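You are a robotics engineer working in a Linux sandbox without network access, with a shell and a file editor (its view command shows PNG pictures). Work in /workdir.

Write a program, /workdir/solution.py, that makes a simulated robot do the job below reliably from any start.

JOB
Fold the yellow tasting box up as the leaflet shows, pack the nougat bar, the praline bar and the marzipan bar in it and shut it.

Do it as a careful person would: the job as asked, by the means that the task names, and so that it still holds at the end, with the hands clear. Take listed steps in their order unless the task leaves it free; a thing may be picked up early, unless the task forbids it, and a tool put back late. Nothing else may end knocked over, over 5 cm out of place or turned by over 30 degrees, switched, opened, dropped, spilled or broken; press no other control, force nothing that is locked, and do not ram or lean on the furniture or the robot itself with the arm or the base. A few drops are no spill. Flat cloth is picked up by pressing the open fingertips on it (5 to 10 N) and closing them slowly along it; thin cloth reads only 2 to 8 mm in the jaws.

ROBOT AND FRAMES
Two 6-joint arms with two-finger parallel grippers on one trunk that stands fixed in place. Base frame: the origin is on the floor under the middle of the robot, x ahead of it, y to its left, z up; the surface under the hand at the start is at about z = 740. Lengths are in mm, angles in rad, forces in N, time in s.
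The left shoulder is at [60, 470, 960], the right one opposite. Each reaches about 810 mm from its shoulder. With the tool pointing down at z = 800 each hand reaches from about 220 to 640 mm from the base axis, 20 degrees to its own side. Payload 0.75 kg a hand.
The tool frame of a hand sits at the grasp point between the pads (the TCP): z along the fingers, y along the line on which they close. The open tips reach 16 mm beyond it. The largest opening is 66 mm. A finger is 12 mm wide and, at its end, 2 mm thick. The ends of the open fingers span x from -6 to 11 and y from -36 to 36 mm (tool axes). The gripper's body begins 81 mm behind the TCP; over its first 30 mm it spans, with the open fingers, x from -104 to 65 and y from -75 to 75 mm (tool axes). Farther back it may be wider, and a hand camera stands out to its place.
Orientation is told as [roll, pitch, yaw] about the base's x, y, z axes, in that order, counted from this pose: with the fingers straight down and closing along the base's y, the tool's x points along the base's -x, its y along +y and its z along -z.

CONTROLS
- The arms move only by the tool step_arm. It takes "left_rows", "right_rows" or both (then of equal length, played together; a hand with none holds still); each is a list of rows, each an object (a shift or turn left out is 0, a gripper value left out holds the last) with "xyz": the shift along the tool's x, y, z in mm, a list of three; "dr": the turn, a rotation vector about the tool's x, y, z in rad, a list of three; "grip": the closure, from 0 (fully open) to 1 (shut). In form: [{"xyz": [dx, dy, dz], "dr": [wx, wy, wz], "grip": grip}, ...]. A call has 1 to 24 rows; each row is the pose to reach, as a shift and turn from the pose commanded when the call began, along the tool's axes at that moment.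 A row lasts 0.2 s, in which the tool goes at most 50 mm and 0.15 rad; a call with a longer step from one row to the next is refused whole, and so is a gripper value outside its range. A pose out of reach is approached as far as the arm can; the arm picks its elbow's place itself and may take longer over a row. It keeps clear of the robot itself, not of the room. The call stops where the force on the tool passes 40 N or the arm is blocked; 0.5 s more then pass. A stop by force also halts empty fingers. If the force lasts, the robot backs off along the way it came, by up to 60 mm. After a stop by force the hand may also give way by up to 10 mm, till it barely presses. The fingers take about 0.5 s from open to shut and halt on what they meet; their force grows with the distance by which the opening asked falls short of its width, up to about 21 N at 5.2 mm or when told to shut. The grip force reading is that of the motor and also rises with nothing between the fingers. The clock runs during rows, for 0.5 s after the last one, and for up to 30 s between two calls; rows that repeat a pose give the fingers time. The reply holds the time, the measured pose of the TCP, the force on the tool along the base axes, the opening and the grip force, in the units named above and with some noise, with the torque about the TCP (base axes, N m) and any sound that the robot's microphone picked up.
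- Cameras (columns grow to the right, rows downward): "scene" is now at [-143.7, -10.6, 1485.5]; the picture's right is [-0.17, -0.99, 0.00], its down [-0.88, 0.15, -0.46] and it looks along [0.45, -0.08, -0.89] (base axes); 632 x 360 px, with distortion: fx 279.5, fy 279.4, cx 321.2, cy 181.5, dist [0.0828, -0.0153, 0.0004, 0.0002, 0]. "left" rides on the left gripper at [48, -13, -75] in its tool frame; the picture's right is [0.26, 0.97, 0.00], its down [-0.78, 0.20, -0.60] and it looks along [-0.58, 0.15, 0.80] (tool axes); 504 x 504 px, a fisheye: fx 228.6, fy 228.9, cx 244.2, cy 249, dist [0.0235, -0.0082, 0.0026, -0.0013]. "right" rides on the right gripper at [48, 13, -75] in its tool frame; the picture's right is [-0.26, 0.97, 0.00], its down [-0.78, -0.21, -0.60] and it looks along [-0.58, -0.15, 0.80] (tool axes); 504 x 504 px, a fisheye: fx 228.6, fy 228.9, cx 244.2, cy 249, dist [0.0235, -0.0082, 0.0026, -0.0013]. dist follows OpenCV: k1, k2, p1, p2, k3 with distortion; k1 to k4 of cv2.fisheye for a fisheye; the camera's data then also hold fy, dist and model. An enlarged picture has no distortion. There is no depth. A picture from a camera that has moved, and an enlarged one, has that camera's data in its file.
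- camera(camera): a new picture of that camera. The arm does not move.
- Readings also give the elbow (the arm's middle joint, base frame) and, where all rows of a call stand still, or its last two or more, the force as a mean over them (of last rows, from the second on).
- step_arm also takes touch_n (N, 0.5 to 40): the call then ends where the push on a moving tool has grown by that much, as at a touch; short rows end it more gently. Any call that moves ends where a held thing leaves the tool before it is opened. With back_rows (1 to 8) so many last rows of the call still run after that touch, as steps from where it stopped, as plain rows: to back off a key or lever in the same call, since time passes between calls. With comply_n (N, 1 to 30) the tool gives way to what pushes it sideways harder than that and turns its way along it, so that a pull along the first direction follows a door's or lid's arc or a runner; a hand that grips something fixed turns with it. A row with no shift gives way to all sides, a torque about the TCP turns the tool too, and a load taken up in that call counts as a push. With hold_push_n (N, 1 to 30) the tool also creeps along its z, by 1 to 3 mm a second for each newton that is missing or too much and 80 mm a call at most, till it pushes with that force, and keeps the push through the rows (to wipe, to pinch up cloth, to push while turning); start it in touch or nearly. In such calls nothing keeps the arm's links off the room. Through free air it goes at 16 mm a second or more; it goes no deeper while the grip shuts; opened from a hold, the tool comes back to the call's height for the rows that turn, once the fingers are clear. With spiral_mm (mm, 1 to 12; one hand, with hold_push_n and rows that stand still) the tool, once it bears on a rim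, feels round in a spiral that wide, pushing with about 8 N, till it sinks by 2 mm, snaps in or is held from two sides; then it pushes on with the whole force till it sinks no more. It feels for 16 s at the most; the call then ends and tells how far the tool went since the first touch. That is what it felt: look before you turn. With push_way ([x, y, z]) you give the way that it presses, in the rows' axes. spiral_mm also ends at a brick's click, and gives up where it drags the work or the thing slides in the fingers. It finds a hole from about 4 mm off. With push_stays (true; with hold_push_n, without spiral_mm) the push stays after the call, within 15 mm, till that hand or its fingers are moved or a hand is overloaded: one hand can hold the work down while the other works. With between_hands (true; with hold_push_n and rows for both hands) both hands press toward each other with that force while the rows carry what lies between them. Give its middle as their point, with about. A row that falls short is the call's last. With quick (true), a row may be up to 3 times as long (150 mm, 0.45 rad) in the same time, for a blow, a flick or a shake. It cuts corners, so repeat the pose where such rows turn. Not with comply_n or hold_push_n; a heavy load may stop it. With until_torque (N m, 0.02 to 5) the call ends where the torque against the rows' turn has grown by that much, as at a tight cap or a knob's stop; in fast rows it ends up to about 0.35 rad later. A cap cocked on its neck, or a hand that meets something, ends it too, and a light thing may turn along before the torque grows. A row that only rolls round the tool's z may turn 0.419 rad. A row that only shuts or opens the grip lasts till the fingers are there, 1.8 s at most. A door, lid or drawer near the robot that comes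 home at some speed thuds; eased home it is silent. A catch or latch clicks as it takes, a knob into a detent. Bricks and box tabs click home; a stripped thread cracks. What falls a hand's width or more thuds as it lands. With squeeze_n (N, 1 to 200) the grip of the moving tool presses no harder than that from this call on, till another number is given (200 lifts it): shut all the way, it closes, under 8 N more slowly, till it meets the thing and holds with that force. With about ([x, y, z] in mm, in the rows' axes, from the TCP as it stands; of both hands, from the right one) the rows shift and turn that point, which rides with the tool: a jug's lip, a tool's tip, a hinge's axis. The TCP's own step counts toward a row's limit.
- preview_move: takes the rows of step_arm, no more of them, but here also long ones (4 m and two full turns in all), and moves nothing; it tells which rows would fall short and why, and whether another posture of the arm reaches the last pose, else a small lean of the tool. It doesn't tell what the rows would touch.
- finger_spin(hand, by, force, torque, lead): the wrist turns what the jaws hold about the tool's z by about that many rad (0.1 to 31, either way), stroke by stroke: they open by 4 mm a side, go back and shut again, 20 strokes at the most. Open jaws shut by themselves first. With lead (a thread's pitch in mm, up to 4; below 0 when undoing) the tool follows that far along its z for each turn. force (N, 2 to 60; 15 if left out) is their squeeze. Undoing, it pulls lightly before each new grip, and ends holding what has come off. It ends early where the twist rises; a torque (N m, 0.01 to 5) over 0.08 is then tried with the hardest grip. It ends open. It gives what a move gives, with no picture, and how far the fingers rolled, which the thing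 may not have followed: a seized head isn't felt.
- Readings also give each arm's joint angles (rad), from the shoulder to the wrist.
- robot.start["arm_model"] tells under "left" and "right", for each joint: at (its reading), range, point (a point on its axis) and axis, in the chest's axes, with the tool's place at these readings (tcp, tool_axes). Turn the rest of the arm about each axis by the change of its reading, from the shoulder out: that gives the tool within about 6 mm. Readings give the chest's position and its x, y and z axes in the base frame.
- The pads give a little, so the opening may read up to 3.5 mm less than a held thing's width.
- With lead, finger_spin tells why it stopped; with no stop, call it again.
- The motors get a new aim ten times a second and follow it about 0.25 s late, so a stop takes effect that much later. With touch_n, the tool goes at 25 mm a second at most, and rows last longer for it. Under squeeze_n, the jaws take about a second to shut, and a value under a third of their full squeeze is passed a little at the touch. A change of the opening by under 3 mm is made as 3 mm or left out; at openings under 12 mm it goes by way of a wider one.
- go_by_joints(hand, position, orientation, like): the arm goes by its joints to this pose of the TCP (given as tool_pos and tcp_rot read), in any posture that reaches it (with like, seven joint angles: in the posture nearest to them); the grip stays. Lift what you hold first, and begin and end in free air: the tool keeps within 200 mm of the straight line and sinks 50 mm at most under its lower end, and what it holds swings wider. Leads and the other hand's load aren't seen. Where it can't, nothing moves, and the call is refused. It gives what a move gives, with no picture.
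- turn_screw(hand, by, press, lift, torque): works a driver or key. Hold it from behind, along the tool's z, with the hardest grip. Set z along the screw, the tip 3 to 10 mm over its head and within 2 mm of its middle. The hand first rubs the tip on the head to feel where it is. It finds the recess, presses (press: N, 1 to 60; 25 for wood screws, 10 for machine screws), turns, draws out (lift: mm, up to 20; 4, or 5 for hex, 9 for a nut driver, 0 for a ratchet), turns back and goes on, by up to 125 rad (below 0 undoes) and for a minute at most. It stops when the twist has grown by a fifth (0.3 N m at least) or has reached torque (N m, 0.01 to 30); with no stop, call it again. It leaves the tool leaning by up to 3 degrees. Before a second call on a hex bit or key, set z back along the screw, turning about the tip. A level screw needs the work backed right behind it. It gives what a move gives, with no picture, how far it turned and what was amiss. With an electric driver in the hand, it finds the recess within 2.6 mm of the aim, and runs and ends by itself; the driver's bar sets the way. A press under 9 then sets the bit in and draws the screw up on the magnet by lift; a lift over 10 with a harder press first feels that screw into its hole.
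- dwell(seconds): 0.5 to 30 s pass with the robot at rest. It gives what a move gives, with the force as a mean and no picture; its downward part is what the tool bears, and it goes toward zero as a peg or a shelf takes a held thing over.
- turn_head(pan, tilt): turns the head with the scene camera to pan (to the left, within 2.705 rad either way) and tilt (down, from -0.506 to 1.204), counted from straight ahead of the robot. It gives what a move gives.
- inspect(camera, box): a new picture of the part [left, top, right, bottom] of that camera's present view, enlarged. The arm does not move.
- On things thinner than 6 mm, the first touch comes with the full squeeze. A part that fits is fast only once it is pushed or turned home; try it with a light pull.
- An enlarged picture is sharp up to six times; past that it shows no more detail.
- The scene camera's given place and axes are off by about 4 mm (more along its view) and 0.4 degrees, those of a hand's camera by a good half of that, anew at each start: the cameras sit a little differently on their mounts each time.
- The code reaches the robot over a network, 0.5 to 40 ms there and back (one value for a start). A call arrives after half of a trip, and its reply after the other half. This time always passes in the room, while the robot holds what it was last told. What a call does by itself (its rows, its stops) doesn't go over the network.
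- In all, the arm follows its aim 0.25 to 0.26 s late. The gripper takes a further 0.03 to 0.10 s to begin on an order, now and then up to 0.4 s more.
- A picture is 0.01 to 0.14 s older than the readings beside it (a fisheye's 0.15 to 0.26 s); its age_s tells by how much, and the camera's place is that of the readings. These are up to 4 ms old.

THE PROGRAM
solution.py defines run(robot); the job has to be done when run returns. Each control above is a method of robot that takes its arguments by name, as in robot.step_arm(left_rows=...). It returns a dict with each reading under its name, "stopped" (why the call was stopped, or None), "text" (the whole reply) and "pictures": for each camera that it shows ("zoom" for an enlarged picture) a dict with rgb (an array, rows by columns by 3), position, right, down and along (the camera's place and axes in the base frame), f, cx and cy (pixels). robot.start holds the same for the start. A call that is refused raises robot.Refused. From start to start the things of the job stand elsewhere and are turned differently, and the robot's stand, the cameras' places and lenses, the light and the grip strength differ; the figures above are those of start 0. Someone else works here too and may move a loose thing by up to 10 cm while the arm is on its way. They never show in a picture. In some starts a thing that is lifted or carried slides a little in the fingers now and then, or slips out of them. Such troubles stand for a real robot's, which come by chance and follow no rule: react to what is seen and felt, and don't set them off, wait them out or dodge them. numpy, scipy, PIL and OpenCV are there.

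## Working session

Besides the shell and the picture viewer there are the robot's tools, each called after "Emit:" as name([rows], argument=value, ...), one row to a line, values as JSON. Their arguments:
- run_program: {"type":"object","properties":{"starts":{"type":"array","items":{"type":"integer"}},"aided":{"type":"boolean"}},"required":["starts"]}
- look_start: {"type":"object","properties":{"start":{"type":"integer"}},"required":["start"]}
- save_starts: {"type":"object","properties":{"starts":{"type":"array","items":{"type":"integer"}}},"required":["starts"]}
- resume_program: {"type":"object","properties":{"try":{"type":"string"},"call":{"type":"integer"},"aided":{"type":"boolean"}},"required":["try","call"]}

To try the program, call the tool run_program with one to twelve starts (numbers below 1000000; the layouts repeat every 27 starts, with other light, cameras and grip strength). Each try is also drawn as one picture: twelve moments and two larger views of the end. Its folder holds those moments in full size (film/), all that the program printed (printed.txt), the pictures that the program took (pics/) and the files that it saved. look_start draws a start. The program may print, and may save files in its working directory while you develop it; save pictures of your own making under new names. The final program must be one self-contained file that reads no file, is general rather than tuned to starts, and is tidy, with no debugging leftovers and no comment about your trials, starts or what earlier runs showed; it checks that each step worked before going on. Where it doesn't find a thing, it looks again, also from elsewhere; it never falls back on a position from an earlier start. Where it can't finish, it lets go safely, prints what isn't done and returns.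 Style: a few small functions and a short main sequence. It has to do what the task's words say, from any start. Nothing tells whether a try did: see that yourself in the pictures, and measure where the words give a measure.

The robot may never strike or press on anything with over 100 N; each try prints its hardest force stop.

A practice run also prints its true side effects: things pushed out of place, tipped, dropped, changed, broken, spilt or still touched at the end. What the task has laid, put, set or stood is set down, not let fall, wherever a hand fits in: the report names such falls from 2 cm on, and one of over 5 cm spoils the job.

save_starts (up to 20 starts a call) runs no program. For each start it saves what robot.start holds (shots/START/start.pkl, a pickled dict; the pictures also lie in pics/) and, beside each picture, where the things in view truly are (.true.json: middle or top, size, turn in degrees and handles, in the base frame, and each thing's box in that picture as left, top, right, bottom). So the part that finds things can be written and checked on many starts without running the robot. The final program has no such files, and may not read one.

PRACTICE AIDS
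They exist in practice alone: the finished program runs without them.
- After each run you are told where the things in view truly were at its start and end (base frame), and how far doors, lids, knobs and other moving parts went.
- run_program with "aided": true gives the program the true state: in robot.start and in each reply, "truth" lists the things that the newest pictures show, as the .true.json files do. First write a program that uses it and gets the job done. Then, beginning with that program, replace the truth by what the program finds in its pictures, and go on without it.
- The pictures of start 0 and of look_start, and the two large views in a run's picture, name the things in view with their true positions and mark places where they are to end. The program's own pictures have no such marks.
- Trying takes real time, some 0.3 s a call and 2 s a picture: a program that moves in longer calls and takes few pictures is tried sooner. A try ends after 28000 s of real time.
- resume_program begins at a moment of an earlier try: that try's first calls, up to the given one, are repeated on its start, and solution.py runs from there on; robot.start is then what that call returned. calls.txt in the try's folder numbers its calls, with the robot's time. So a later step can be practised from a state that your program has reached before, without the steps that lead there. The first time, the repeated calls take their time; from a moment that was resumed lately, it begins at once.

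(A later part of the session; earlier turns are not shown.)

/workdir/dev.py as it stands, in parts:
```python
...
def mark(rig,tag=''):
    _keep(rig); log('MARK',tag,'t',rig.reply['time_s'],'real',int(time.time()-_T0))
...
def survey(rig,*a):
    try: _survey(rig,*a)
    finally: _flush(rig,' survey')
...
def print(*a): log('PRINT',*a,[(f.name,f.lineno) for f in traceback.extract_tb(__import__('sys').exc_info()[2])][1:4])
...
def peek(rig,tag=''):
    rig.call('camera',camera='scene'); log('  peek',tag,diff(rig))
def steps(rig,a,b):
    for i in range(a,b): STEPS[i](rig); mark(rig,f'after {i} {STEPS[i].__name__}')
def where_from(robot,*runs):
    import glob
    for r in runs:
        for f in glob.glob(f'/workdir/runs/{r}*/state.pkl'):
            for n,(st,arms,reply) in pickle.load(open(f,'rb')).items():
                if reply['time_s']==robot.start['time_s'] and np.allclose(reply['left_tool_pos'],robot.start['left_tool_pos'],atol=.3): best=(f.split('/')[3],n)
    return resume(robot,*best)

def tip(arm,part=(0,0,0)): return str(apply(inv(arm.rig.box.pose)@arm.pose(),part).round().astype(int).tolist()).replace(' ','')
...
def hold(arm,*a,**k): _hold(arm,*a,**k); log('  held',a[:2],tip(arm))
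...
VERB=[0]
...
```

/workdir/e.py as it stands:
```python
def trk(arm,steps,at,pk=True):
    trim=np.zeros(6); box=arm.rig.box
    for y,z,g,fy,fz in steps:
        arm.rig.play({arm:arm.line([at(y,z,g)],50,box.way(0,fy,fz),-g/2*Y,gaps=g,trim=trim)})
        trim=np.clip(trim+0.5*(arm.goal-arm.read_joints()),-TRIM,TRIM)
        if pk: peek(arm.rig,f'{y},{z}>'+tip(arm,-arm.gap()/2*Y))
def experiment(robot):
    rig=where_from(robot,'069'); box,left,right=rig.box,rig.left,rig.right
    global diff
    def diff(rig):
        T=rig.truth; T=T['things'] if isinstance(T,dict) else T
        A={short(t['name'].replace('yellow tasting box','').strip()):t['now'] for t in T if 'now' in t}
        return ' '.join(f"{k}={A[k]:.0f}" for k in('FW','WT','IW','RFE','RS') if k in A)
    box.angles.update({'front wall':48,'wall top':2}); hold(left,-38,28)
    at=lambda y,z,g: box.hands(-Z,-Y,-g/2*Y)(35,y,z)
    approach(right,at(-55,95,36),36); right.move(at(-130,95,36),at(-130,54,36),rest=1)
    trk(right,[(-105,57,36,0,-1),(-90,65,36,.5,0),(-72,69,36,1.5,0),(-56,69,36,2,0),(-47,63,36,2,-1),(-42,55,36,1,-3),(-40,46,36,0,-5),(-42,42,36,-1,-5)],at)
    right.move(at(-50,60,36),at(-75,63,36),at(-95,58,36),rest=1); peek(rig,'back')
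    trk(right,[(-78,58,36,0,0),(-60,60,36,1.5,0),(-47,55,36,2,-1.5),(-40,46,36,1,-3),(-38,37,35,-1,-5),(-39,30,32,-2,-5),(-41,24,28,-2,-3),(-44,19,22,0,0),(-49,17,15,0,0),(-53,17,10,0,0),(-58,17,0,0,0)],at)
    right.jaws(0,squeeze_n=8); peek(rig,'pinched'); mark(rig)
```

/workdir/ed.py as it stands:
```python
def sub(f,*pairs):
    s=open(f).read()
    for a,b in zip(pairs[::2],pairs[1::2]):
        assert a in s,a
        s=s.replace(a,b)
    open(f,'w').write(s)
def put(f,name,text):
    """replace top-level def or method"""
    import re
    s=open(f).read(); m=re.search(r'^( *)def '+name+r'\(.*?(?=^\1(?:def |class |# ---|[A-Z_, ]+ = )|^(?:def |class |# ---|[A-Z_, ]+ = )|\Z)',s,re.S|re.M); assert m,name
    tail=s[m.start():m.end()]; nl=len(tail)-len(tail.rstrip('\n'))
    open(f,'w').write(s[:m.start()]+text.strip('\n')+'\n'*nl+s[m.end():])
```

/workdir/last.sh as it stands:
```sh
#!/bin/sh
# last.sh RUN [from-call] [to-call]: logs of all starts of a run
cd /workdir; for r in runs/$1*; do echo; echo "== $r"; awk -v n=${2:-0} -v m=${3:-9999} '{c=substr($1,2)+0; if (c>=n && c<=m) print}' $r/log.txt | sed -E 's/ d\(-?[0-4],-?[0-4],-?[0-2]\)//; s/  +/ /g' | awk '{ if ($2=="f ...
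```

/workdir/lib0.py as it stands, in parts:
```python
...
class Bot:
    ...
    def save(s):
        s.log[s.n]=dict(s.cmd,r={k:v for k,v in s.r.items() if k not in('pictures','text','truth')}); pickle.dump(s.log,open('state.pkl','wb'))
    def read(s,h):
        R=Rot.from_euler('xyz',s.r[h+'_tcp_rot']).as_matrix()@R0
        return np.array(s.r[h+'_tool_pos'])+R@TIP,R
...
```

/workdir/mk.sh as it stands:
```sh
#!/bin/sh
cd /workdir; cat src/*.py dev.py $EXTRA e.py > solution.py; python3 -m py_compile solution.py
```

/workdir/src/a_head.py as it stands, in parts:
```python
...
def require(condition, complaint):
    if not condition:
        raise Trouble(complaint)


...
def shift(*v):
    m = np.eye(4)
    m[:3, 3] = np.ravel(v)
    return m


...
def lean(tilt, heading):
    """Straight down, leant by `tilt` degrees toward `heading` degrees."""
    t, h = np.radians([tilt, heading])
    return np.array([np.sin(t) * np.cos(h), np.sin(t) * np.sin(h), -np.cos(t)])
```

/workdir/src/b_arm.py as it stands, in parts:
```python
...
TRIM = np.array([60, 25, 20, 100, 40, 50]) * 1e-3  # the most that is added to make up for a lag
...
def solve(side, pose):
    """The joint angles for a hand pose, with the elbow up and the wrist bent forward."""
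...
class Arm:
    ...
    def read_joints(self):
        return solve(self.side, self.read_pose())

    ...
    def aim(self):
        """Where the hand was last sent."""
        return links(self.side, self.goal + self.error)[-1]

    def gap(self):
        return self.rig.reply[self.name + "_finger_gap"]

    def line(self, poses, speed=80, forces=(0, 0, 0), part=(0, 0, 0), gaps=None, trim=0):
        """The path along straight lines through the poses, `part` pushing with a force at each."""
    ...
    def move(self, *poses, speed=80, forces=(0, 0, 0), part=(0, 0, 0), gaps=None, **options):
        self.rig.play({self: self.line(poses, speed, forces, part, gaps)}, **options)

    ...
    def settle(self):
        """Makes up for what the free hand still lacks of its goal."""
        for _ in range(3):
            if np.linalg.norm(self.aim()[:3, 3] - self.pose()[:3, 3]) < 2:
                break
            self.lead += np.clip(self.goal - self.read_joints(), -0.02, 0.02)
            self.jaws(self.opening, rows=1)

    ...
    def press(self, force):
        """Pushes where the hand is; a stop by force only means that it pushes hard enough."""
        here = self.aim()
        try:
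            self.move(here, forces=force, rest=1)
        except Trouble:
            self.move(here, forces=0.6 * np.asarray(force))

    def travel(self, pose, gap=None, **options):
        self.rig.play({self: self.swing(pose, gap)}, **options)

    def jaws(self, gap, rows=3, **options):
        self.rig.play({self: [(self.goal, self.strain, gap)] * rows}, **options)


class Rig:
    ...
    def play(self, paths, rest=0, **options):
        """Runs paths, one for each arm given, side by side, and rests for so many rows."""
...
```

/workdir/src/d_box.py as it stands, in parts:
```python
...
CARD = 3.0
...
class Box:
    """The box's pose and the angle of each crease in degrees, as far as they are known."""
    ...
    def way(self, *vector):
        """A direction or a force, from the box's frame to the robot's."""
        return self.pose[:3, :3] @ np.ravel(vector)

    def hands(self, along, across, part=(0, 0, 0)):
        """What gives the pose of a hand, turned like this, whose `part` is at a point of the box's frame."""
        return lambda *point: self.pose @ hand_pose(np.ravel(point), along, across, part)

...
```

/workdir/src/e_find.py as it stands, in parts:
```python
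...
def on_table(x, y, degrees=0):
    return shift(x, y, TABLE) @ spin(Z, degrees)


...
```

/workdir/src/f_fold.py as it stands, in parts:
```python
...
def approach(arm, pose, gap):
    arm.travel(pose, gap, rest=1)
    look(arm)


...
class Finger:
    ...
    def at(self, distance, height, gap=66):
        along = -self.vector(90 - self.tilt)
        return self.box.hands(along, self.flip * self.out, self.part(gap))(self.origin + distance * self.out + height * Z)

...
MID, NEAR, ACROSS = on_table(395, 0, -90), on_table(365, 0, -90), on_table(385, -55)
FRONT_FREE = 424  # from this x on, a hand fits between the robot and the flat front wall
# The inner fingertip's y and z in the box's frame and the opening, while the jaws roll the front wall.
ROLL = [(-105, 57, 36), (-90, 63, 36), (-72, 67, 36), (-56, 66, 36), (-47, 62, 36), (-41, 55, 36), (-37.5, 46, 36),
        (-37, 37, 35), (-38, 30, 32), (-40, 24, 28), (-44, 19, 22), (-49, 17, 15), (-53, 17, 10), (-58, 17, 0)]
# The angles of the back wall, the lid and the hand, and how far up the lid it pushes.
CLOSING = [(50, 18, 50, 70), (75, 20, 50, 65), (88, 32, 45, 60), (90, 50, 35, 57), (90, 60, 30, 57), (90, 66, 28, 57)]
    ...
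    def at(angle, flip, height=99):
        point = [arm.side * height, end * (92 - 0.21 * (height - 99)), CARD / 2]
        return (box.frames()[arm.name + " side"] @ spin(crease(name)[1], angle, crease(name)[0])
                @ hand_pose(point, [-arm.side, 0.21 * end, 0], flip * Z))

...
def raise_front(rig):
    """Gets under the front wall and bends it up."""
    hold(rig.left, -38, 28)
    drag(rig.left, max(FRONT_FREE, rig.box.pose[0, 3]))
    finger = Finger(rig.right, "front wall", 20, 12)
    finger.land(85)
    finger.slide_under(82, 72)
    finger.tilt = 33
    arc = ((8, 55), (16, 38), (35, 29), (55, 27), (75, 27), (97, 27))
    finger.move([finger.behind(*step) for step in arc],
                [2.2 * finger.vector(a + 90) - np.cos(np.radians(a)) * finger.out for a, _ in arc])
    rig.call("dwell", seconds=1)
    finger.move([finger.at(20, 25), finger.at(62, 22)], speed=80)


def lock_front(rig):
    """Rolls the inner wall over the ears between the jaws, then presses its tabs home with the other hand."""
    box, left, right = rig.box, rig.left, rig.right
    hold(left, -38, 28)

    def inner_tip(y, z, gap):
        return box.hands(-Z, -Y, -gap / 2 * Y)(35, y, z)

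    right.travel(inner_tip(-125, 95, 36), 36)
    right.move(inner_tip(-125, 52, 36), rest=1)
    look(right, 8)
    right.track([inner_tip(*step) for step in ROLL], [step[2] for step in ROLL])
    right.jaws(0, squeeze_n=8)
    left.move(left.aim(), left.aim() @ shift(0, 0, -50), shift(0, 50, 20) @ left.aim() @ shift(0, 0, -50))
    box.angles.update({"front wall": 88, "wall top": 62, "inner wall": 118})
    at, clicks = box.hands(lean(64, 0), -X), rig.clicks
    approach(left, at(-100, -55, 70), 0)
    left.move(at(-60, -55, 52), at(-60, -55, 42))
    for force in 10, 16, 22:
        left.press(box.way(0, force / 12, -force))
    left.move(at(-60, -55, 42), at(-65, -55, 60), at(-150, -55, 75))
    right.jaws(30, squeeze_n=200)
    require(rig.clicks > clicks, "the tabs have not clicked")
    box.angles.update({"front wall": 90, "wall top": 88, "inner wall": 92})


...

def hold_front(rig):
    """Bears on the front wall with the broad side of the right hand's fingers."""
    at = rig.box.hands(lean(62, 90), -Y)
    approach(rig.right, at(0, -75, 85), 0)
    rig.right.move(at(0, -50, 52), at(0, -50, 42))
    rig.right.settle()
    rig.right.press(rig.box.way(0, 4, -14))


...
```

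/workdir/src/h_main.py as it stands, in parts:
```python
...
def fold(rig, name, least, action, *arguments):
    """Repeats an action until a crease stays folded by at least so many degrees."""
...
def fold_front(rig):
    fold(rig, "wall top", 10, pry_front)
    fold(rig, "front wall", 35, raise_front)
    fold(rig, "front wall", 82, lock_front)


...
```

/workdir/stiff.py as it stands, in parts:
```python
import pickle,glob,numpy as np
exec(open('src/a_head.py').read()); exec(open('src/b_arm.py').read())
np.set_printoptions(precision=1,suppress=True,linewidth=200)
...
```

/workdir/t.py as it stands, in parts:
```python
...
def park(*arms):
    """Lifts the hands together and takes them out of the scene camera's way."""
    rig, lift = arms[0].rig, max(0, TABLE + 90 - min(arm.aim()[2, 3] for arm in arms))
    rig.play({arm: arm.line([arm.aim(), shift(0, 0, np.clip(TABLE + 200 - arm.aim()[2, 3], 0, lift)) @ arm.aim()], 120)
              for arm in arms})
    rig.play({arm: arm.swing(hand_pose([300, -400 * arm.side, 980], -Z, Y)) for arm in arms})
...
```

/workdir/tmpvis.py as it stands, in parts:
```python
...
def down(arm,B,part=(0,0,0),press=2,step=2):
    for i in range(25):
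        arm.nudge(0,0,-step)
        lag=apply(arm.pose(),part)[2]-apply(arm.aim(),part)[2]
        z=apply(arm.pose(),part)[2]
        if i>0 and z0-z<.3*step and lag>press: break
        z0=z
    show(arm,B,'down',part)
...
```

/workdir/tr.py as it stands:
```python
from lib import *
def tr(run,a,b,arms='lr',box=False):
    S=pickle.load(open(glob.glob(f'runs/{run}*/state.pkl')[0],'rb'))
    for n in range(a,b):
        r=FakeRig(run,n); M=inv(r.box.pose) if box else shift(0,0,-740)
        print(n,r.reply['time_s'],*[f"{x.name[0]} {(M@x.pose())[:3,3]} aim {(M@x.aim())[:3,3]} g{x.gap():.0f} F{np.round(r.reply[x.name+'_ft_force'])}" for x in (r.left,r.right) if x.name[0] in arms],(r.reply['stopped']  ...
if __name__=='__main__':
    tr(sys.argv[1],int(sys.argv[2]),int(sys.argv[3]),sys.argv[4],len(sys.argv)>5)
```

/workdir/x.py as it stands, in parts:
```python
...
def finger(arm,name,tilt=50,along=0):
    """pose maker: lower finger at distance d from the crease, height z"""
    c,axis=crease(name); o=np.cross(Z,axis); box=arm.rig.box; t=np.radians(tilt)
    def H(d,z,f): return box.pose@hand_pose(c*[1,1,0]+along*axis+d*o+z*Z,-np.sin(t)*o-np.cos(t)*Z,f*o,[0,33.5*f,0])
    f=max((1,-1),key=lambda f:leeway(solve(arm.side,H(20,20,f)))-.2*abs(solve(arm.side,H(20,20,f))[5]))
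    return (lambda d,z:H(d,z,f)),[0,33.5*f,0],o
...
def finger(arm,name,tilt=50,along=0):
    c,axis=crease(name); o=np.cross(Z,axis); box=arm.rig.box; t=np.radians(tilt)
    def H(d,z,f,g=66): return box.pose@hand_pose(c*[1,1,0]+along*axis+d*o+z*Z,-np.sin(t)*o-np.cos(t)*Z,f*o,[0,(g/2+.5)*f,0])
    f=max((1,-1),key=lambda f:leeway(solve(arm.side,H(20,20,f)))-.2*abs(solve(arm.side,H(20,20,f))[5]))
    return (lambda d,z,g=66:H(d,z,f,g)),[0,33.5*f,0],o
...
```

```bash
cd /workdir
python3 - <<'E'
from ed import *
s=open('e.py').read()
a=s.index("    at=lambda"); b=s.index("    trk(right,[(-78")
s=s[:a]+'''    at=lambda y,z,g: box.hands(-Z,-Y,-g/2*Y)(45,y,z)
    def on(fw,iw,r=6):
        u=lambda a: lean(90+a,-90)
        return box.hands(-u(iw),-Y)(np.array([45,-61.5,1.5])+37*u(fw)+r*u(iw))
    approach(right,shift(box.way(0,-12,-5))@on(48,65,65),40); right.move(on(48,65),rest=1); right.settle(); peek(rig,tip(right))
    right.jaws(0,squeeze_n=200); peek(rig,tip(right))
    for fw,iw,f in (42,80,6),(32,95,10),(20,105,12),(10,110,12):
        right.move(on(fw,iw),forces=-f*Z,speed=50); peek(rig,f'{fw},{iw} '+tip(right)+f' g{right.gap()}')
    right.move(on(30,110),on(48,105),speed=50); peek(rig); right.jaws(30); peek(rig,'open')
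    right.move(on(48,105,60),at(-110,90,36),at(-105,58,36),gaps=36); mark(rig)
'''+s[b:]
s=s.replace("hold(left,-38,28)","hold(left,-42,32)")
open('e.py','w').write(s)
E
./mk.sh
```

```text
(no output)
```

Emit:
resume_program(try="069_start4", call=269, aided=true)

```text
start 4: the program ran to its end; ended at 448 s after 48 calls; force stops 0; side effects: tasting is still touched; tasting right front ear is still touched; picture: runs/072_start4/film.png
truly, at the start (base frame, mm): yellow tasting box middle [478.0, -55.0, 741.0], turned 7.0 degrees; nougat bar middle [370.0, -277.0, 750.0], turned 1.0 degrees; yellow tasting box inside top [478.0, -53.0, 743.0], turned 7.0 degrees; praline bar middle [570.0, -272.0, 750.0], turned -176.0 degrees; marzipan bar middle [487.0, 314.0, 750.0], turned -165.0 degrees; yellow tasting box left lid wing middle [369.0, 91.0, 741.0], turned to 0.0 degrees (shut 90.0, open 0.0); yellow tasting box left back ear middle [369.0, 12.0, 741.0], turned to 0.0 degrees (shut 90.0, open 0.0); yellow tasting box inner wall middle [493.0, -178.0, 741.0], turned to 0.0 degrees (shut 90.0, open 0.0); yellow tasting box lid middle [459.0, 99.0, 741.0], turned to -0.0 degrees (shut 90.0, open 0.0); yellow tasting box lid flap middle [450.0, 169.0, 741.0], turned to 0.0 degrees (shut 90.0, open 0.0); yellow tasting box wall top middle [490.0, -156.0, 741.0], turned to -0.0 degrees (shut 90.0, open 0.0); yellow tasting box left front ear middle [389.0, -147.0, 741.0], turned to 0.0 degrees (shut 90.0, open 0.0); yellow tasting box front wall middle [488.0, -135.0, 741.0], turned to -0.0 degrees (shut 90.0, open 0.0); yellow tasting box back wall middle [468.0, 25.0, 741.0], turned to -0.0 degrees (shut 90.0, open 0.0); yellow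 tasting box left side middle [378.0, -67.0, 741.0], turned to 0.0 degrees (shut 90.0, open 0.0); yellow tasting box right lid wing middle [548.0, 113.0, 741.0], turned to 0.0 degrees (shut 90.0, open 0.0)
truly, at the end (base frame, mm): yellow tasting box middle [427.0, 9.0, 741.0], turned -86.0 degrees; nougat bar middle [370.0, -277.0, 750.0], turned 1.0 degrees; yellow tasting box inside top [429.0, 9.0, 743.0], turned -86.0 degrees; praline bar middle [570.0, -272.0, 750.0], turned -176.0 degrees; marzipan bar middle [487.0, 314.0, 750.0], turned -165.0 degrees; yellow tasting box right front ear middle [373.0, -57.0, 764.0], turned to 89.8 degrees (shut 90.0, open 0.0); yellow tasting box left back ear middle [483.0, 78.0, 763.0], turned to 83.1 degrees (shut 90.0, open 0.0); yellow tasting box left side middle [421.0, 94.0, 760.0], turned to 79.1 degrees (shut 90.0, open 0.0); yellow tasting box front wall middle [348.0, 4.0, 748.0], turned to 19.7 degrees (shut 90.0, open 0.0); yellow tasting box wall top middle [330.0, 3.0, 757.0], turned to 49.1 degrees (shut 90.0, open 0.0); yellow tasting box inner wall middle [323.0, 2.0, 778.0], turned to 2.4 degrees (shut 90.0, open 0.0); yellow tasting box back wall middle [507.0, 15.0, 742.0], turned to 0.2 degrees (shut 90.0, open 0.0); yellow tasting box right side middle [433.0, -75.0, 760.0], turned to 80.1 degrees (shut 90.0, open 0.0); yellow tasting box left front ear middle [363.0, 68.0, 764.0], turned to 85.7 degrees (shut 90.0, open 0.0); yellow tasting box right back ear middle [492.0, -50.0, 763.0], turned to 83.6 degrees (shut 90.0, open 0.0); yellow tasting box lid middle [582.0, 20.0, 742.0], turned to -0.1 degrees (shut 90.0, open 0.0)
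truly, parts that move: yellow tasting box left lid wing turns from 90 (shut) to 0 (open) degrees: 0 at the start, 0 to 1.4 on the way, 1.4 at the end; yellow tasting box left back ear turns from 90 (shut) to 0 (open) degrees: 0 at the start, 0 to 83.8 on the way, 83.1 at the end; yellow tasting box inner wall turns from 90 (shut) to 0 (open) degrees: 0 at the start, 0 to 15 on the way, 2.4 at the end; yellow tasting box lid turns from 90 (shut) to 0 (open) degrees: -0 at the start, -0.1 to -0 on the way, -0.1 at the end; yellow tasting box lid flap turns from 90 (shut) to 0 (open) degrees: 0 at the start, 0 to 0 on the way, 0 at the end; yellow tasting box wall top turns from 90 (shut) to 0 (open) degrees: -0 at the start, -0 to 97.4 on the way, 49.1 at the end; yellow tasting box left front ear turns from 90 (shut) to 0 (open) degrees: 0 at the start, 0 to 85.8 on the way, 85.7 at the end; yellow tasting box front wall turns from 90 (shut) to 0 (open) degrees: -0 at the start, -0.1 to 52.3 on the way, 19.7 at the end
```

```bash
cd /workdir && cat runs/072*/log.txt | cut -c1-300
```

```text
#271  look l [-2,-2,-2] 0.04 FW=48 WT=1 IW=1 RFE=83 RS=80
#273   held (-42, 32) [-41,32,6]
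#275  look r [-1,-2,0] 0.12 FW=47 WT=1 IW=1 RFE=83
#278   peek [46,-87,34] FW=47 WT=1 IW=1 RFE=83 RS=80
#280   peek [46,-87,34] FW=52 WT=5 IW=7 RFE=83 RS=80
#282   peek 42,80 [46,-91,30] g2.4 FW=42 WT=22 IW=15 RFE=83 RS=80
#284   peek 32,95 [47,-96,20] g2.4 FW=24 WT=55 IW=15 RFE=83 RS=80
#286   peek 20,105 [48,-97,9] g2.4 FW=6 WT=85 IW=12 RFE=83 RS=80
#288   peek 10,110 [48,-97,4] g2.4 FW=-0 WT=97 IW=11 RFE=83 RS=80
#290   peek  FW=44 WT=59 IW=3 RFE=83 RS=80
#292   peek open FW=34 WT=53 IW=3 RFE=86 RS=81
#293 MARK  t 434.9 real 35
#295   peek -78,58>[49,-76,56] FW=20 WT=49 IW=2 RFE=83 RS=81
#297   peek -60,60>[53,-49,60] FW=20 WT=49 IW=2 RFE=83 RS=81
#299   peek -47,55>[52,-39,52] FW=20 WT=49 IW=2 RFE=83 RS=81
#301   peek -40,46>[45,-44,42] FW=20 WT=49 IW=2 RFE=83 RS=81
#303   peek -38,37>[36,-54,31] FW=20 WT=49 IW=2 RFE=83 RS=81
#305   peek -39,30>[37,-55,26] FW=20 WT=49 IW=2 RFE=83 RS=81
#307   peek -41,24>[40,-47,25] FW=20 WT=49 IW=2 RFE=83 RS=81
#309   peek -44,19>[49,-32,26] FW=20 WT=49 IW=2 RFE=98 RS=80
#311   peek -49,17>[47,-42,22] FW=20 WT=49 IW=2 RFE=94 RS=80
#313   peek -53,17>[47,-50,17] FW=20 WT=49 IW=2 RFE=89 RS=80
#315   peek -58,17>[47,-56,17] FW=20 WT=49 IW=2 RFE=90 RS=80
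#317   peek pinched FW=20 WT=49 IW=2 RFE=90 RS=80
#317 MARK  t 447.9 real 58
```

```bash
cd /workdir
python3 - <<'E'
from ed import *
sub('e.py',"box.hands(-u(iw),-Y)","box.hands(-u(iw)-.27*X,-Y)",
"(42,80,6),(32,95,10),(20,105,12),(10,110,12)","(45,85,5),(40,105,8),(36,124,8)",
"right.move(on(30,110),on(48,105),speed=50)","right.move(on(48,100),speed=80)","on(48,105,60)","on(48,100,60)")
open('e.py','a').write('''    left.move(left.aim(), left.aim() @ shift(0, 0, -50), shift(0, 50, 20) @ left.aim() @ shift(0, 0, -50))
    box.angles.update({"front wall": 88, "wall top": 62, "inner wall": 118})
    at, clicks = box.hands(lean(64, 0), -X), rig.clicks
    approach(left, at(-100, -55, 70), 0)
    left.move(at(-60, -55, 52), at(-60, -55, 42))
    for force in 10, 16, 22:
        left.press(box.way(0, force / 12, -force)); peek(rig,tip(left))
    left.move(at(-60, -55, 42), at(-65, -55, 60), at(-150, -55, 75))
    right.jaws(30, squeeze_n=200); park(left,right); peek(rig)
''')
E
./mk.sh
```

```text
(no output)
```

Emit:
resume_program(try="069_start4", call=269, aided=true)

```text
start 4: the program ran to its end; ended at 459 s after 58 calls; force stops 1, the hardest at 44 N; side effects: tasting is still touched; tasting front is still touched; tasting inner is still touched; tasting right side is still touched; picture: runs/073_start4/film.png
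truly, at the start (base frame, mm): yellow tasting box middle [478.0, -55.0, 741.0], turned 7.0 degrees; nougat bar middle [370.0, -277.0, 750.0], turned 1.0 degrees; yellow tasting box inside top [478.0, -53.0, 743.0], turned 7.0 degrees; praline bar middle [570.0, -272.0, 750.0], turned -176.0 degrees; marzipan bar middle [487.0, 314.0, 750.0], turned -165.0 degrees; yellow tasting box left lid wing middle [369.0, 91.0, 741.0], turned to 0.0 degrees (shut 90.0, open 0.0); yellow tasting box left back ear middle [369.0, 12.0, 741.0], turned to 0.0 degrees (shut 90.0, open 0.0); yellow tasting box inner wall middle [493.0, -178.0, 741.0], turned to 0.0 degrees (shut 90.0, open 0.0); yellow tasting box lid middle [459.0, 99.0, 741.0], turned to -0.0 degrees (shut 90.0, open 0.0); yellow tasting box lid flap middle [450.0, 169.0, 741.0], turned to 0.0 degrees (shut 90.0, open 0.0); yellow tasting box wall top middle [490.0, -156.0, 741.0], turned to -0.0 degrees (shut 90.0, open 0.0); yellow tasting box left front ear middle [389.0, -147.0, 741.0], turned to 0.0 degrees (shut 90.0, open 0.0); yellow tasting box front wall middle [488.0, -135.0, 741.0], turned to -0.0 degrees (shut 90.0, open 0.0); yellow tasting box back wall middle [468.0, 25.0, 741.0], turned to -0.0 degrees (shut 90.0, open 0.0); yellow tasting box left side middle [378.0, -67.0, 741.0], turned to 0.0 degrees (shut 90.0, open 0.0); yellow tasting box right lid wing middle [548.0, 113.0, 741.0], turned to 0.0 degrees (shut 90.0, open 0.0)
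truly, at the end (base frame, mm): yellow tasting box middle [399.0, 50.0, 751.0], turned -85.0 degrees; nougat bar middle [370.0, -277.0, 750.0], turned 1.0 degrees; yellow tasting box inside top [401.0, 51.0, 752.0], turned -85.0 degrees; praline bar middle [570.0, -272.0, 750.0], turned -176.0 degrees; marzipan bar middle [487.0, 314.0, 750.0], turned -165.0 degrees; yellow tasting box right front ear middle [348.0, -15.0, 768.0], turned to 89.9 degrees (shut 90.0, open 0.0); yellow tasting box left front ear middle [336.0, 102.0, 775.0], turned to 89.5 degrees (shut 90.0, open 0.0); yellow tasting box left side middle [392.0, 131.0, 775.0], turned to 88.9 degrees (shut 90.0, open 0.0); yellow tasting box right side middle [408.0, -32.0, 764.0], turned to 87.9 degrees (shut 90.0, open 0.0); yellow tasting box front wall middle [339.0, 43.0, 771.0], turned to 89.5 degrees (shut 90.0, open 0.0); yellow tasting box inner wall middle [345.0, 44.0, 772.0], turned to 98.7 degrees (shut 90.0, open 0.0); yellow tasting box wall top middle [343.0, 42.0, 790.0], turned to 81.9 degrees (shut 90.0, open 0.0); yellow tasting box left back ear middle [460.0, 118.0, 771.0], turned to 67.2 degrees (shut 90.0, open 0.0); yellow tasting box right back ear middle [466.0, -5.0, 764.0], turned to 83.5 degrees (shut 90.0, open 0.0); yellow tasting box back wall middle [479.0, 58.0, 749.0], turned to 0.9 degrees (shut 90.0, open 0.0); yellow tasting box left lid wing middle [548.0, 156.0, 754.0], turned to 1.4 degrees (shut 90.0, open 0.0)
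truly, parts that move: yellow tasting box left lid wing turns from 90 (shut) to 0 (open) degrees: 0 at the start, 0 to 1.4 on the way, 1.4 at the end; yellow tasting box left back ear turns from 90 (shut) to 0 (open) degrees: 0 at the start, 0 to 83.8 on the way, 67.2 at the end; yellow tasting box inner wall turns from 90 (shut) to 0 (open) degrees: 0 at the start, 0 to 111.1 on the way, 98.7 at the end; yellow tasting box lid turns from 90 (shut) to 0 (open) degrees: -0 at the start, -0.2 to -0 on the way, -0.2 at the end; yellow tasting box lid flap turns from 90 (shut) to 0 (open) degrees: 0 at the start, 0 to 0 on the way, 0 at the end; yellow tasting box wall top turns from 90 (shut) to 0 (open) degrees: -0 at the start, -0 to 89.3 on the way, 81.9 at the end; yellow tasting box left front ear turns from 90 (shut) to 0 (open) degrees: 0 at the start, 0 to 96.2 on the way, 89.5 at the end; yellow tasting box front wall turns from 90 (shut) to 0 (open) degrees: -0 at the start, -0 to 90.4 on the way, 89.5 at the end
```

```bash
cd /workdir && cat runs/073*/log.txt | cut -c1-300
```

```text
#271  look l [-2,-3,-1] 0.04 FW=48 WT=1 IW=1 RS=80
#273   held (-42, 32) [-42,32,6]
#275  look r [-1,-2,0] 0.14 FW=47 WT=1 IW=1 RFE=83
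#279   peek [44,-89,34] FW=47 WT=1 IW=1 RFE=83 RS=80
#281   peek [44,-89,34] FW=48 WT=9 IW=9 RFE=83 RS=80
#283   peek 45,85 [45,-89,34] g2.4 FW=47 WT=22 IW=14 RFE=83 RS=80
#285   peek 40,105 [46,-92,27] g2.8 FW=34 WT=54 IW=14 RFE=83 RS=80
#287   peek 36,124 [48,-91,22] g3.6 FW=27 WT=85 IW=8 RFE=89 RS=81
#289   peek  FW=46 WT=51 IW=2 RFE=83 RS=81
#291   peek open FW=46 WT=42 IW=1 RFE=83 RS=81
#292 MARK  t 434.7 real 33
#294   peek -78,58>[49,-77,56] FW=54 WT=53 IW=2 RFE=83 RS=81
#296   peek -60,60>[51,-51,59] FW=78 WT=53 IW=2 RFE=86 RS=80
#298   peek -47,55>[51,-41,54] FW=85 WT=60 IW=4 RFE=92 RS=80
#300   peek -40,46>[47,-39,49] FW=87 WT=59 IW=12 RFE=95 RS=80
#302   peek -38,37>[42,-41,41] FW=86 WT=65 IW=32 RFE=94 RS=82
#304   peek -39,30>[41,-45,32] FW=87 WT=48 IW=87 RFE=89 RS=82
#306   peek -41,24>[39,-43,29] FW=87 WT=48 IW=89 RFE=89 RS=82
#308   peek -44,19>[40,-40,26] FW=87 WT=47 IW=91 RFE=89 RS=83
#310   peek -49,17>[40,-43,25] FW=88 WT=45 IW=101 RFE=89 RS=83
#312   peek -53,17>[40,-45,24] FW=88 WT=44 IW=105 RFE=89 RS=83
#314   peek -58,17>[40,-46,24] FW=89 WT=45 IW=108 RFE=89 RS=84
#316   peek pinched FW=89 WT=50 IW=108 RFE=89 RS=85
#316 MARK  t 447.1 real 58
#319  look l [6,2,4] 0.08 FW=90 WT=69 IW=111 RFE=90 RS=88
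#321 TXT heard: click, click
#322   peek [-59,-54,46] FW=90 WT=82 IW=99 RFE=90 RS=88
#324   peek [-60,-54,46] FW=90 WT=83 IW=98 RFE=90 RS=88
#326   peek [-61,-54,45] FW=90 WT=89 IW=92 RFE=90 RS=89
#327 EXC [('experiment', 1478), ('move', 233), ('play', 323)] Trouble('a move fell short: stopped in row 11 (left hand): the force on the tool passed its limit at 44 N (the readings are from after the stop); the commanded pose is now the measured one')
```

```bash
cd /workdir && python3 tr.py 073 312 328 lr b | awk 'NR%2==1||NR>12'; ls runs/073*/film; python3 - <<'E'
from PIL import Image
im=Image.open(__import__('glob').glob('runs/073*/film.png')[0]); print(im.size)
w,h=im.size
im.crop((0,int(h*0.58),w,h)).save('m.png')
E
```

```text
312 445.2 l [-41.5  30.9   6. ] aim [-40.4  30.5   2. ] g0 F[  9. -15.  27.] r [ 39.7 -53.3  23.9] aim [ 45. -58.  17.] g17 F[ 7.  9. 16.] 
314 445.9 l [-41.3  31.    6.4] aim [-40.4  30.5   2. ] g0 F[ 10. -16.  27.] r [ 39.8 -54.1  23.4] aim [ 45. -58.  17.] g16 F[14. 20. 16.] 
316 447.1 l [-40.9  30.7   6.4] aim [-40.4  30.5   2. ] g0 F[  9. -15.  27.] r [ 42.8 -54.7  21.2] aim [ 45. -58.  17.] g16 F[ 1.  2. 12.] 
318 452.5 l [-98.2 -55.8  69.4] aim [-100.  -55.   70.] g0 F[ 7. -4. -8.] r [ 52.4 -63.3   3.4] aim [ 45. -58.  17.] g9 F[-0. -0.  6.] 
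320 454.1 l [-56.9 -53.5  48.1] aim [-60. -55.  42.] g0 F[-7.  6. 10.] r [ 49.6 -62.4   3.3] aim [ 42.2 -57.1  17. ] g9 F[ 1. -0.  4.] 
322 455.0 l [-58.7 -53.5  45.9] aim [-60. -55.  42.] g0 F[  4. -10.  16.] r [ 49.3 -63.4   2.8] aim [ 42.2 -57.1  17. ] g9 F[-2.  0.  4.] 
324 456.0 l [-59.9 -54.2  45.7] aim [-60. -55.  42.] g0 F[  3. -12.  25.] r [ 48.5 -64.3   2.8] aim [ 42.2 -57.1  17. ] g9 F[-0.  2.  3.] 
325 456.9 l [-60.5 -54.   45. ] aim [-60. -55.  42.] g0 F[  1. -15.  35.] r [ 47.7 -65.7   2.3] aim [ 42.2 -57.1  17. ] g9 F[0. 3. 3.] 
326 456.9 l [-60.5 -54.   45. ] aim [-60. -55.  42.] g0 F[  1. -15.  35.] r [ 47.7 -65.7   2.3] aim [ 42.2 -57.1  17. ] g9 F[0. 3. 3.] 
327 459.5 l [-105.7  -71.    66.3] aim [-150.  -55.   75.] g0 F[-5.  4.  5.] r [ 28.7 -79.8   8.3] aim [ 42.2 -57.1  17. ] g9 F[-2. -2.  0.] stopped in row 11 (left hand):
00_411s.png
01_425s.png
02_428s.png
03_431s.png
04_436s.png
05_438s.png
06_442s.png
07_444s.png
08_445s.png
09_447s.png
10_456s.png
11_459s.png
(1280, 1000)
```

View /workdir/m.png

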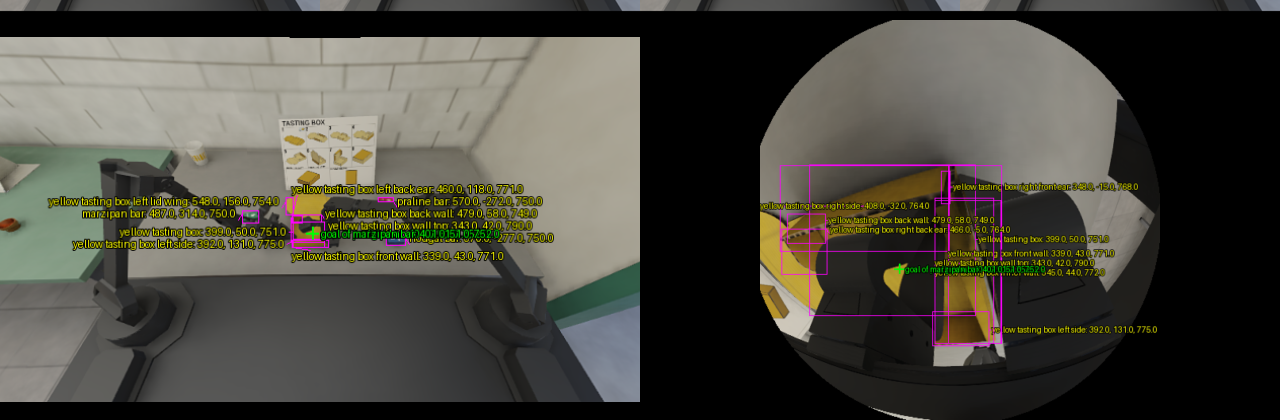

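```bash
cd /workdir
cat > t.py <<'E'
from ed import *
put('src/b_arm.py','track','''
    def track(self, poses, forces=(0, 0, 0), gaps=None):
        """Goes through the poses one by one and pushes the harder the more the hand lags."""
        trim, gaps = np.zeros(6), np.broadcast_to(self.opening if gaps is None else gaps, len(poses))
        for pose, force, gap in zip(poses, np.broadcast_to(forces, (len(poses), 3)), gaps):
            self.rig.play({self: self.line([pose], 50, force, gaps=gap, trim=trim)})
            trim = np.clip(trim + 0.65 * (self.goal - self.read_joints()), -TRIM, TRIM)
''')
f='src/f_fold.py'
s=open(f).read()
a=s.index("# The inner fingertip's y and z"); b=s.index("# The angles of the back wall")
s=s[:a]+'''# While the jaws roll the front wall: the inner fingertip's y and z in the box's frame, its push along both, the opening.
ROLL = np.array([(-78, 58, 0, 0, 36), (-60, 61, 1, 0, 36), (-47, 56, 1.5, -1.5, 36), (-39, 46, 1, -3, 36),
                 (-36, 37, 0, -5, 35), (-37, 29, -0.5, -5, 33), (-40, 22, -1, -3, 29), (-44, 18, 0, 0, 22),
                 (-49, 17, 0, 0, 15), (-53, 17, 0, 0, 10)])
'''+s[b:]
open(f,'w').write(s)
put(f,'hold_front','')
put(f,'lock_front','''
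def bend_inner_wall(rig):
    """Pinches the inner wall and bends it inward; unbent, its crease is too stiff to be rolled."""
    box, right = rig.box, rig.right
    wall, inner = box.angles["front wall"], box.angles["front wall"] + box.angles["wall top"]

    def at(wall, inner, reach=6):
        point = [45, -61.5, CARD / 2] + 37 * lean(90 + wall, -90) + reach * lean(90 + inner, -90)
        return box.hands(lean(90 - max(inner, 65), 90) - 0.27 * X, -Y)(point)

    hold(rig.left, -42, 32)
    approach(right, box.hands(-Z - 0.27 * X, -Y)(45, -75, 95), 40)
    right.move(shift(20 * Z) @ at(wall, inner, 65), at(wall, inner, 60), at(wall, inner))
    right.settle()
    right.jaws(0, squeeze_n=200)
    require(1 < right.gap() < 6, "the inner wall is not in the hand")
    right.move(at(45, 85), at(40, 105), at(36, 124), forces=[-5 * Z, -8 * Z, -8 * Z], speed=50, rest=10)
    right.move(at(48, 100))
    right.jaws(30)
    right.move(at(48, 100, 60))
    box.angles["front wall"] = 46


def hold_front(arm, x=0, heading=90):
    """Lays the broad side of the shut fingers across the front wall."""
    at = arm.rig.box.hands(lean(62, heading), -lean(90, heading))
    approach(arm, at(np.array([x, -48, 85]) - 28 * lean(90, heading)), 0)
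    arm.move(at(x, -48, 52), at(x, -48, 42))
    arm.settle()


def lock_front(rig):
    """Rolls the inner wall over the ears between the jaws, then presses its tabs home with the other hand."""
    box, left, right, at = rig.box, rig.left, rig.right, rig.box.hands(-Z, -Y)
    hold(left, -42, 32)
    approach(right, at(45, -75, 95), 36)
    right.move(at(45, -128, 95), at(45, -125, 58))
    clicks = rig.clicks
    right.track([at(45, y - gap / 2, z) for y, z, _, _, gap in ROLL], [box.way(0, *f) for f in ROLL[:, 2:4]], ROLL[:, 4])
    right.move(at(45, -56, 15), at(45, -58, 15), gaps=[20, 0], rest=4)
    require(6 < right.gap() < 18, "the inner wall has not come down")
    right.jaws(0, squeeze_n=8)
    left.move(left.aim(), left.aim() @ shift(0, 0, -50), shift(0, 70, 20) @ left.aim() @ shift(0, 0, -50))
    left.travel(box.hands(lean(62, 70), -lean(90, 70))(-120, -110, 85))
    box.angles.update({"front wall": 89, "wall top": 70, "inner wall": 110, "left side": 88, "right side": 88})
    hold_front(left, -58, 70)
    for force, gap in (9, 0), (13, 0), (13, 16), (17, 0), (17, 16), (20, 0):
        left.press(box.way(0, force / 12, -force))
        right.jaws(gap)
        if rig.clicks > clicks:
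            break
    right.jaws(30, squeeze_n=200)
    require(rig.clicks > clicks, "the tabs have not clicked")
    box.angles.update({"front wall": 90, "wall top": 84, "inner wall": 96})
''')
sub(f,"    hold_front(rig)\n","    hold_front(rig.right)\n    rig.right.press(box.way(0, 4, -14))\n",
'''    finger.move([finger.at(20, 25), finger.at(62, 22)], speed=80)
''','''    finger.move([finger.at(20, 25), finger.at(62, 22)], speed=80)
    rig.box.angles["wall top"] = 7
''')
sub('src/h_main.py','''    fold(rig, "front wall", 82, lock_front)''','''    fold(rig, "wall top", 28, bend_inner_wall)
    fold(rig, "front wall", 82, lock_front)''')
import re
s=open(f).read(); open(f,'w').write(re.sub(r'\n{4,}','\n\n\n',s))
E
python3 t.py; cat > t.py <<'E'
from lib import *
for yaw in (-80,-90,-100):
  box=Box(on_table(428,10,yaw))
  for h in (0,50,70,90):
    print(yaw,h,solve(-1,box.hands(lean(62,h),-lean(90,h))(-58,-48,42)).round(2).tolist())
print(solve(-1,box.hands(lean(30,0),-X)(-130,32,65)).round(2).tolist())
E
python3 t.py
```

```text
-80 0 [0.67, 0.68, 2.04, 2.18, 0.79, -1.18]
-80 50 [1.13, 0.66, 2.09, -2.34, 0.78, -1.89]
-80 70 [1.25, 0.73, 1.89, -1.73, 0.91, -2.16]
-80 90 [1.3, 0.85, 1.59, -1.31, 1.14, -2.35]
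-90 0 [0.58, 0.72, 1.92, 1.83, 0.87, -1.02]
-90 50 [1.0, 0.64, 2.16, -2.74, 0.76, -1.72]
-90 70 [1.17, 0.68, 2.02, -2.07, 0.82, -2.01]
-90 90 [1.26, 0.77, 1.78, -1.53, 1.0, -2.25]
-100 0 [0.52, 0.78, 1.77, 1.55, 0.98, -0.88]
-100 50 [0.86, 0.63, 2.17, 3.13, 0.75, -1.57]
-100 70 [1.06, 0.65, 2.11, -2.44, 0.77, -1.84]
-100 90 [1.19, 0.72, 1.92, -1.81, 0.88, -2.13]
[0.48, 0.72, 1.39, 0.62, 0.96, -0.04]
```

```bash
cd /workdir && cat > t.py <<'E'
from ed import *
f='src/f_fold.py'
put(f,'hold_front','''
def hold_front(arm, x=0):
    """Lays the broad side of the shut fingers across the front wall."""
    at = arm.rig.box.hands(lean(62, 90), -Y)
    approach(arm, at(x, -80, 80), 0)
    arm.move(at(x, -60, 52), at(x, -49, 50), at(x, -49, 42))
    arm.settle()
''')
sub(f,"lean(62, 70), -lean(90, 70))(-120, -110, 85)","lean(62, 90), -Y)(-130, -100, 85)","hold_front(left, -58, 70)","hold_front(left, -62)")
E
python3 t.py; cat > e.py <<'E'
def experiment(robot):
    rig=where_from(robot,'069'); rig.box.angles.update({'wall top':7}); survey(rig,'front wall')
    fold(rig, "wall top", 28, bend_inner_wall)
    fold(rig, "front wall", 82, lock_front); mark(rig,'after 3')
    VERB[0]=1; steps(rig,4,8)
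E
./mk.sh
```

```text
(no output)
```

Emit:
resume_program(try="069_start4", call=269, aided=true)

```text
start 4: the program ran to its end; ended at 533 s after 74 calls; force stops 0; side effects: tasting roll is still touched; tasting inner is still touched; picture: runs/074_start4/film.png
truly, at the start (base frame, mm): yellow tasting box middle [478.0, -55.0, 741.0], turned 7.0 degrees; nougat bar middle [370.0, -277.0, 750.0], turned 1.0 degrees; yellow tasting box inside top [478.0, -53.0, 743.0], turned 7.0 degrees; praline bar middle [570.0, -272.0, 750.0], turned -176.0 degrees; marzipan bar middle [487.0, 314.0, 750.0], turned -165.0 degrees; yellow tasting box left lid wing middle [369.0, 91.0, 741.0], turned to 0.0 degrees (shut 90.0, open 0.0); yellow tasting box left back ear middle [369.0, 12.0, 741.0], turned to 0.0 degrees (shut 90.0, open 0.0); yellow tasting box inner wall middle [493.0, -178.0, 741.0], turned to 0.0 degrees (shut 90.0, open 0.0); yellow tasting box lid middle [459.0, 99.0, 741.0], turned to -0.0 degrees (shut 90.0, open 0.0); yellow tasting box lid flap middle [450.0, 169.0, 741.0], turned to 0.0 degrees (shut 90.0, open 0.0); yellow tasting box wall top middle [490.0, -156.0, 741.0], turned to -0.0 degrees (shut 90.0, open 0.0); yellow tasting box left front ear middle [389.0, -147.0, 741.0], turned to 0.0 degrees (shut 90.0, open 0.0); yellow tasting box front wall middle [488.0, -135.0, 741.0], turned to -0.0 degrees (shut 90.0, open 0.0); yellow tasting box back wall middle [468.0, 25.0, 741.0], turned to -0.0 degrees (shut 90.0, open 0.0); yellow tasting box left side middle [378.0, -67.0, 741.0], turned to 0.0 degrees (shut 90.0, open 0.0); yellow tasting box right lid wing middle [548.0, 113.0, 741.0], turned to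 0.0 degrees (shut 90.0, open 0.0)
truly, at the end (base frame, mm): yellow tasting box middle [303.0, -471.0, 912.0], turned 180.0 degrees; nougat bar middle [370.0, -277.0, 750.0], turned 1.0 degrees; yellow tasting box inside top [303.0, -473.0, 913.0], turned 180.0 degrees; praline bar middle [571.0, -275.0, 750.0], turned -178.0 degrees; marzipan bar middle [487.0, 314.0, 750.0], turned -165.0 degrees; yellow tasting box inner wall middle [303.0, -406.0, 997.0], turned to 36.0 degrees (shut 90.0, open 0.0); yellow tasting box wall top middle [303.0, -397.0, 978.0], turned to 24.8 degrees (shut 90.0, open 0.0); yellow tasting box front wall middle [303.0, -407.0, 958.0], turned to 29.4 degrees (shut 90.0, open 0.0); yellow tasting box left front ear middle [363.0, -429.0, 960.0], turned to 85.3 degrees (shut 90.0, open 0.0); yellow tasting box right front ear middle [241.0, -427.0, 960.0], turned to 82.2 degrees (shut 90.0, open 0.0); yellow tasting box left side middle [386.0, -481.0, 929.0], turned to 84.8 degrees (shut 90.0, open 0.0); yellow tasting box right side middle [218.0, -479.0, 927.0], turned to 81.9 degrees (shut 90.0, open 0.0); yellow tasting box right back ear middle [239.0, -533.0, 900.0], turned to 83.4 degrees (shut 90.0, open 0.0); yellow tasting box left back ear middle [365.0, -536.0, 899.0], turned to 76.3 degrees (shut 90.0, open 0.0); yellow tasting box back wall middle [303.0, -541.0, 873.0], turned to -0.4 degrees (shut 90.0, open 0.0); yellow tasting box lid middle [302.0, -606.0, 836.0], turned to 0.2 degrees (shut 90.0, open 0.0)
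truly, parts that move: yellow tasting box left lid wing turns from 90 (shut) to 0 (open) degrees: 0 at the start, 0 to 1.4 on the way, 1.4 at the end; yellow tasting box left back ear turns from 90 (shut) to 0 (open) degrees: 0 at the start, 0 to 83.8 on the way, 76.3 at the end; yellow tasting box inner wall turns from 90 (shut) to 0 (open) degrees: 0 at the start, 0 to 118.3 on the way, 36 at the end; yellow tasting box lid turns from 90 (shut) to 0 (open) degrees: -0 at the start, -0.3 to 0.2 on the way, 0.2 at the end; yellow tasting box lid flap turns from 90 (shut) to 0 (open) degrees: 0 at the start, 0 to 0 on the way, 0 at the end; yellow tasting box wall top turns from 90 (shut) to 0 (open) degrees: -0 at the start, -0 to 94.8 on the way, 24.8 at the end; yellow tasting box left front ear turns from 90 (shut) to 0 (open) degrees: 0 at the start, 0 to 103.4 on the way, 85.3 at the end; yellow tasting box front wall turns from 90 (shut) to 0 (open) degrees: -0 at the start, -0 to 91.3 on the way, 29.4 at the end
```

```bash
cd /workdir && W=620 ./last.sh 074
```

```text
== runs/074_start4
 | survey 0.04 428,6,-86 LS=82 LFE=86 RFE=83 RS=80 LBE=84
#270 bend_inner_wall | look l [-1,0,-1] 0.04 428,6,-86 RBE=84 FW=48 | held (-42, 32) [-42,33,6] | look r [-3,1,3] 0.06 427,9,-86 LBE=80 | survey 0.03 428,10,-85 LBE=76
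#286 lock_front | look l [0,0,2] 0.04 428,10,-85 FW=45 WT=52 | held (-42, 32) [-40,32,8] | look r [0,1,1] 0.08 428,11,-86
#308 PRINT lock_front: a move fell short: stopped in row 3 (left hand): the arm was blocked (hand on the other arm); the commanded pose is now the measured one [('lock_front', 998), ('travel', 264), ('play', 323)] | survey 0.01 410,17,-79 LS=88 LFE=90/82 RFE=90/82 RS=88
#316 MARK after 3 t 489.8 real 91
#316 slide_tray | look r [-1,1,-1] 0.04 410,17,-79 WT=70/49 IW=108/0 FW=90 LFE=90/82 RFE=90/82 | survey 0.04 374,-1,-90 RS=85 RFE=82 LFE=86/79
#326 start_back | look r [-1,0,-1] 0.16 374,-1,-90 IW=68/0 WT=51 FW=52/92 LFE=86/79 | look l [0,0,0] 0.21 421,-3,-90 tilt3 d(-49,5,0) IW=43/0 WT=30/49 FW=24/92 LFE=85/79
#333 PRINT start_back: the box is not as it was [('start_back', 1033), ('land', 833), ('look', 1430)] | survey 28134.0 4.48 303,-471,180 tilt29 d(432,480,-101) IW=36/0 WT=25/49 FW=29/92 LFE=85/79 BW=-0/57
#343 EXC [('experiment', 1474), ('steps', 1449), ('fold_wings', 1310), ('fold', 1252), ('survey', 1434), ('survey', 676)] Trouble('the box is not found')
```

```bash
cd /workdir && python3 tr.py 074 294 309 lr b | cut -c1-200 | awk '{ if (NR<12) print $1, substr($0,index($0," r [")); else print }'; grep -n "" runs/074*/calls.txt | sed -n 36,42p | cut -c1-100; ls runs/074*/film
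```

```text
294  r [ 48.5 -97.1  54.7] aim [ 45. -96.  58.] g36 F[ -9. -12.   2.] 
295  r [ 50.1 -71.7  60.6] aim [ 45. -78.  61.] g36 F[ -9. -12.   2.] 
296  r [ 49.4 -59.1  55.4] aim [ 45. -65.  56.] g36 F[-11. -14.   3.] 
297  r [ 46.  -54.5  49.6] aim [ 45. -57.  46.] g36 F[ -9. -14.   9.] 
298  r [ 45.4 -51.7  42.1] aim [ 45.  -53.5  37. ] g36 F[ -8. -21.  17.] 
299  r [ 45.1 -51.4  37.2] aim [ 45.  -53.5  29. ] g33 F[ 2. -8. 22.] 
300  r [ 40.6 -54.   23.7] aim [ 45.  -54.5  22. ] g30 F[ 5. -3. 15.] 
301  r [ 39.7 -53.4  21.3] aim [ 45. -55.  18.] g23 F[ 6.  5. 12.] 
302  r [ 39.7 -55.8  20.5] aim [ 45.  -56.5  17. ] g18 F[12. 16. 13.] 
303  r [ 40.  -59.   19.6] aim [ 45. -58.  17.] g13 F[10. 14. -0.] 
304  r [ 43.9 -59.8  19. ] aim [ 45. -58.  15.] g8 F[-1.  2.  1.] 
305 467.7 l [-40.8  30.5   7.6] aim [-42.4  32.4   2. ] g0 F[ 2. -8. 28.] r [ 43.7 -59.6  19. ] aim [ 45. -58.  15.] g8 F[ 2.  5. -0.] 
306 470.6 l [-135.5   37.3   63.7] aim [-137.2   37.3   65.3] g0 F[10. -6. -6.] r [ 44.6 -57.8  19.4] aim [ 45. -58.  15.] g8 F[ 1.  3. -2.] 
307 476.5 l [-152.   -14.6   94.9] aim [-130. -100.   85.] g0 F[26.  6. 17.] r [ 45.6 -64.4  17.2] aim [ 45. -58.  15.] g9 F[-11.  -8.  -0.] 
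308 477.5 l [-157.1  -12.6   97.6] aim [-130. -100.   85.] g0 F[-3.  4. -1.] r [ 43.5 -72.   11.4] aim [ 45. -58.  15.] g9 F[ 1.  4. -1.] stopped in row 3 (left hand): 
36:36 40.0 s camera
37:37 42.8 s step_arm
38:38 42.8 s camera
39:39 44.4 s step_arm
40:40 45.3 s step_arm
41:41 46.4 s step_arm
42:42 47.6 s step_arm
00_411s.png
01_432s.png
02_432s.png
03_455s.png
04_455s.png
05_480s.png
06_480s.png
07_505s.png
08_505s.png
09_532s.png
10_532s.png
11_533s.png
```

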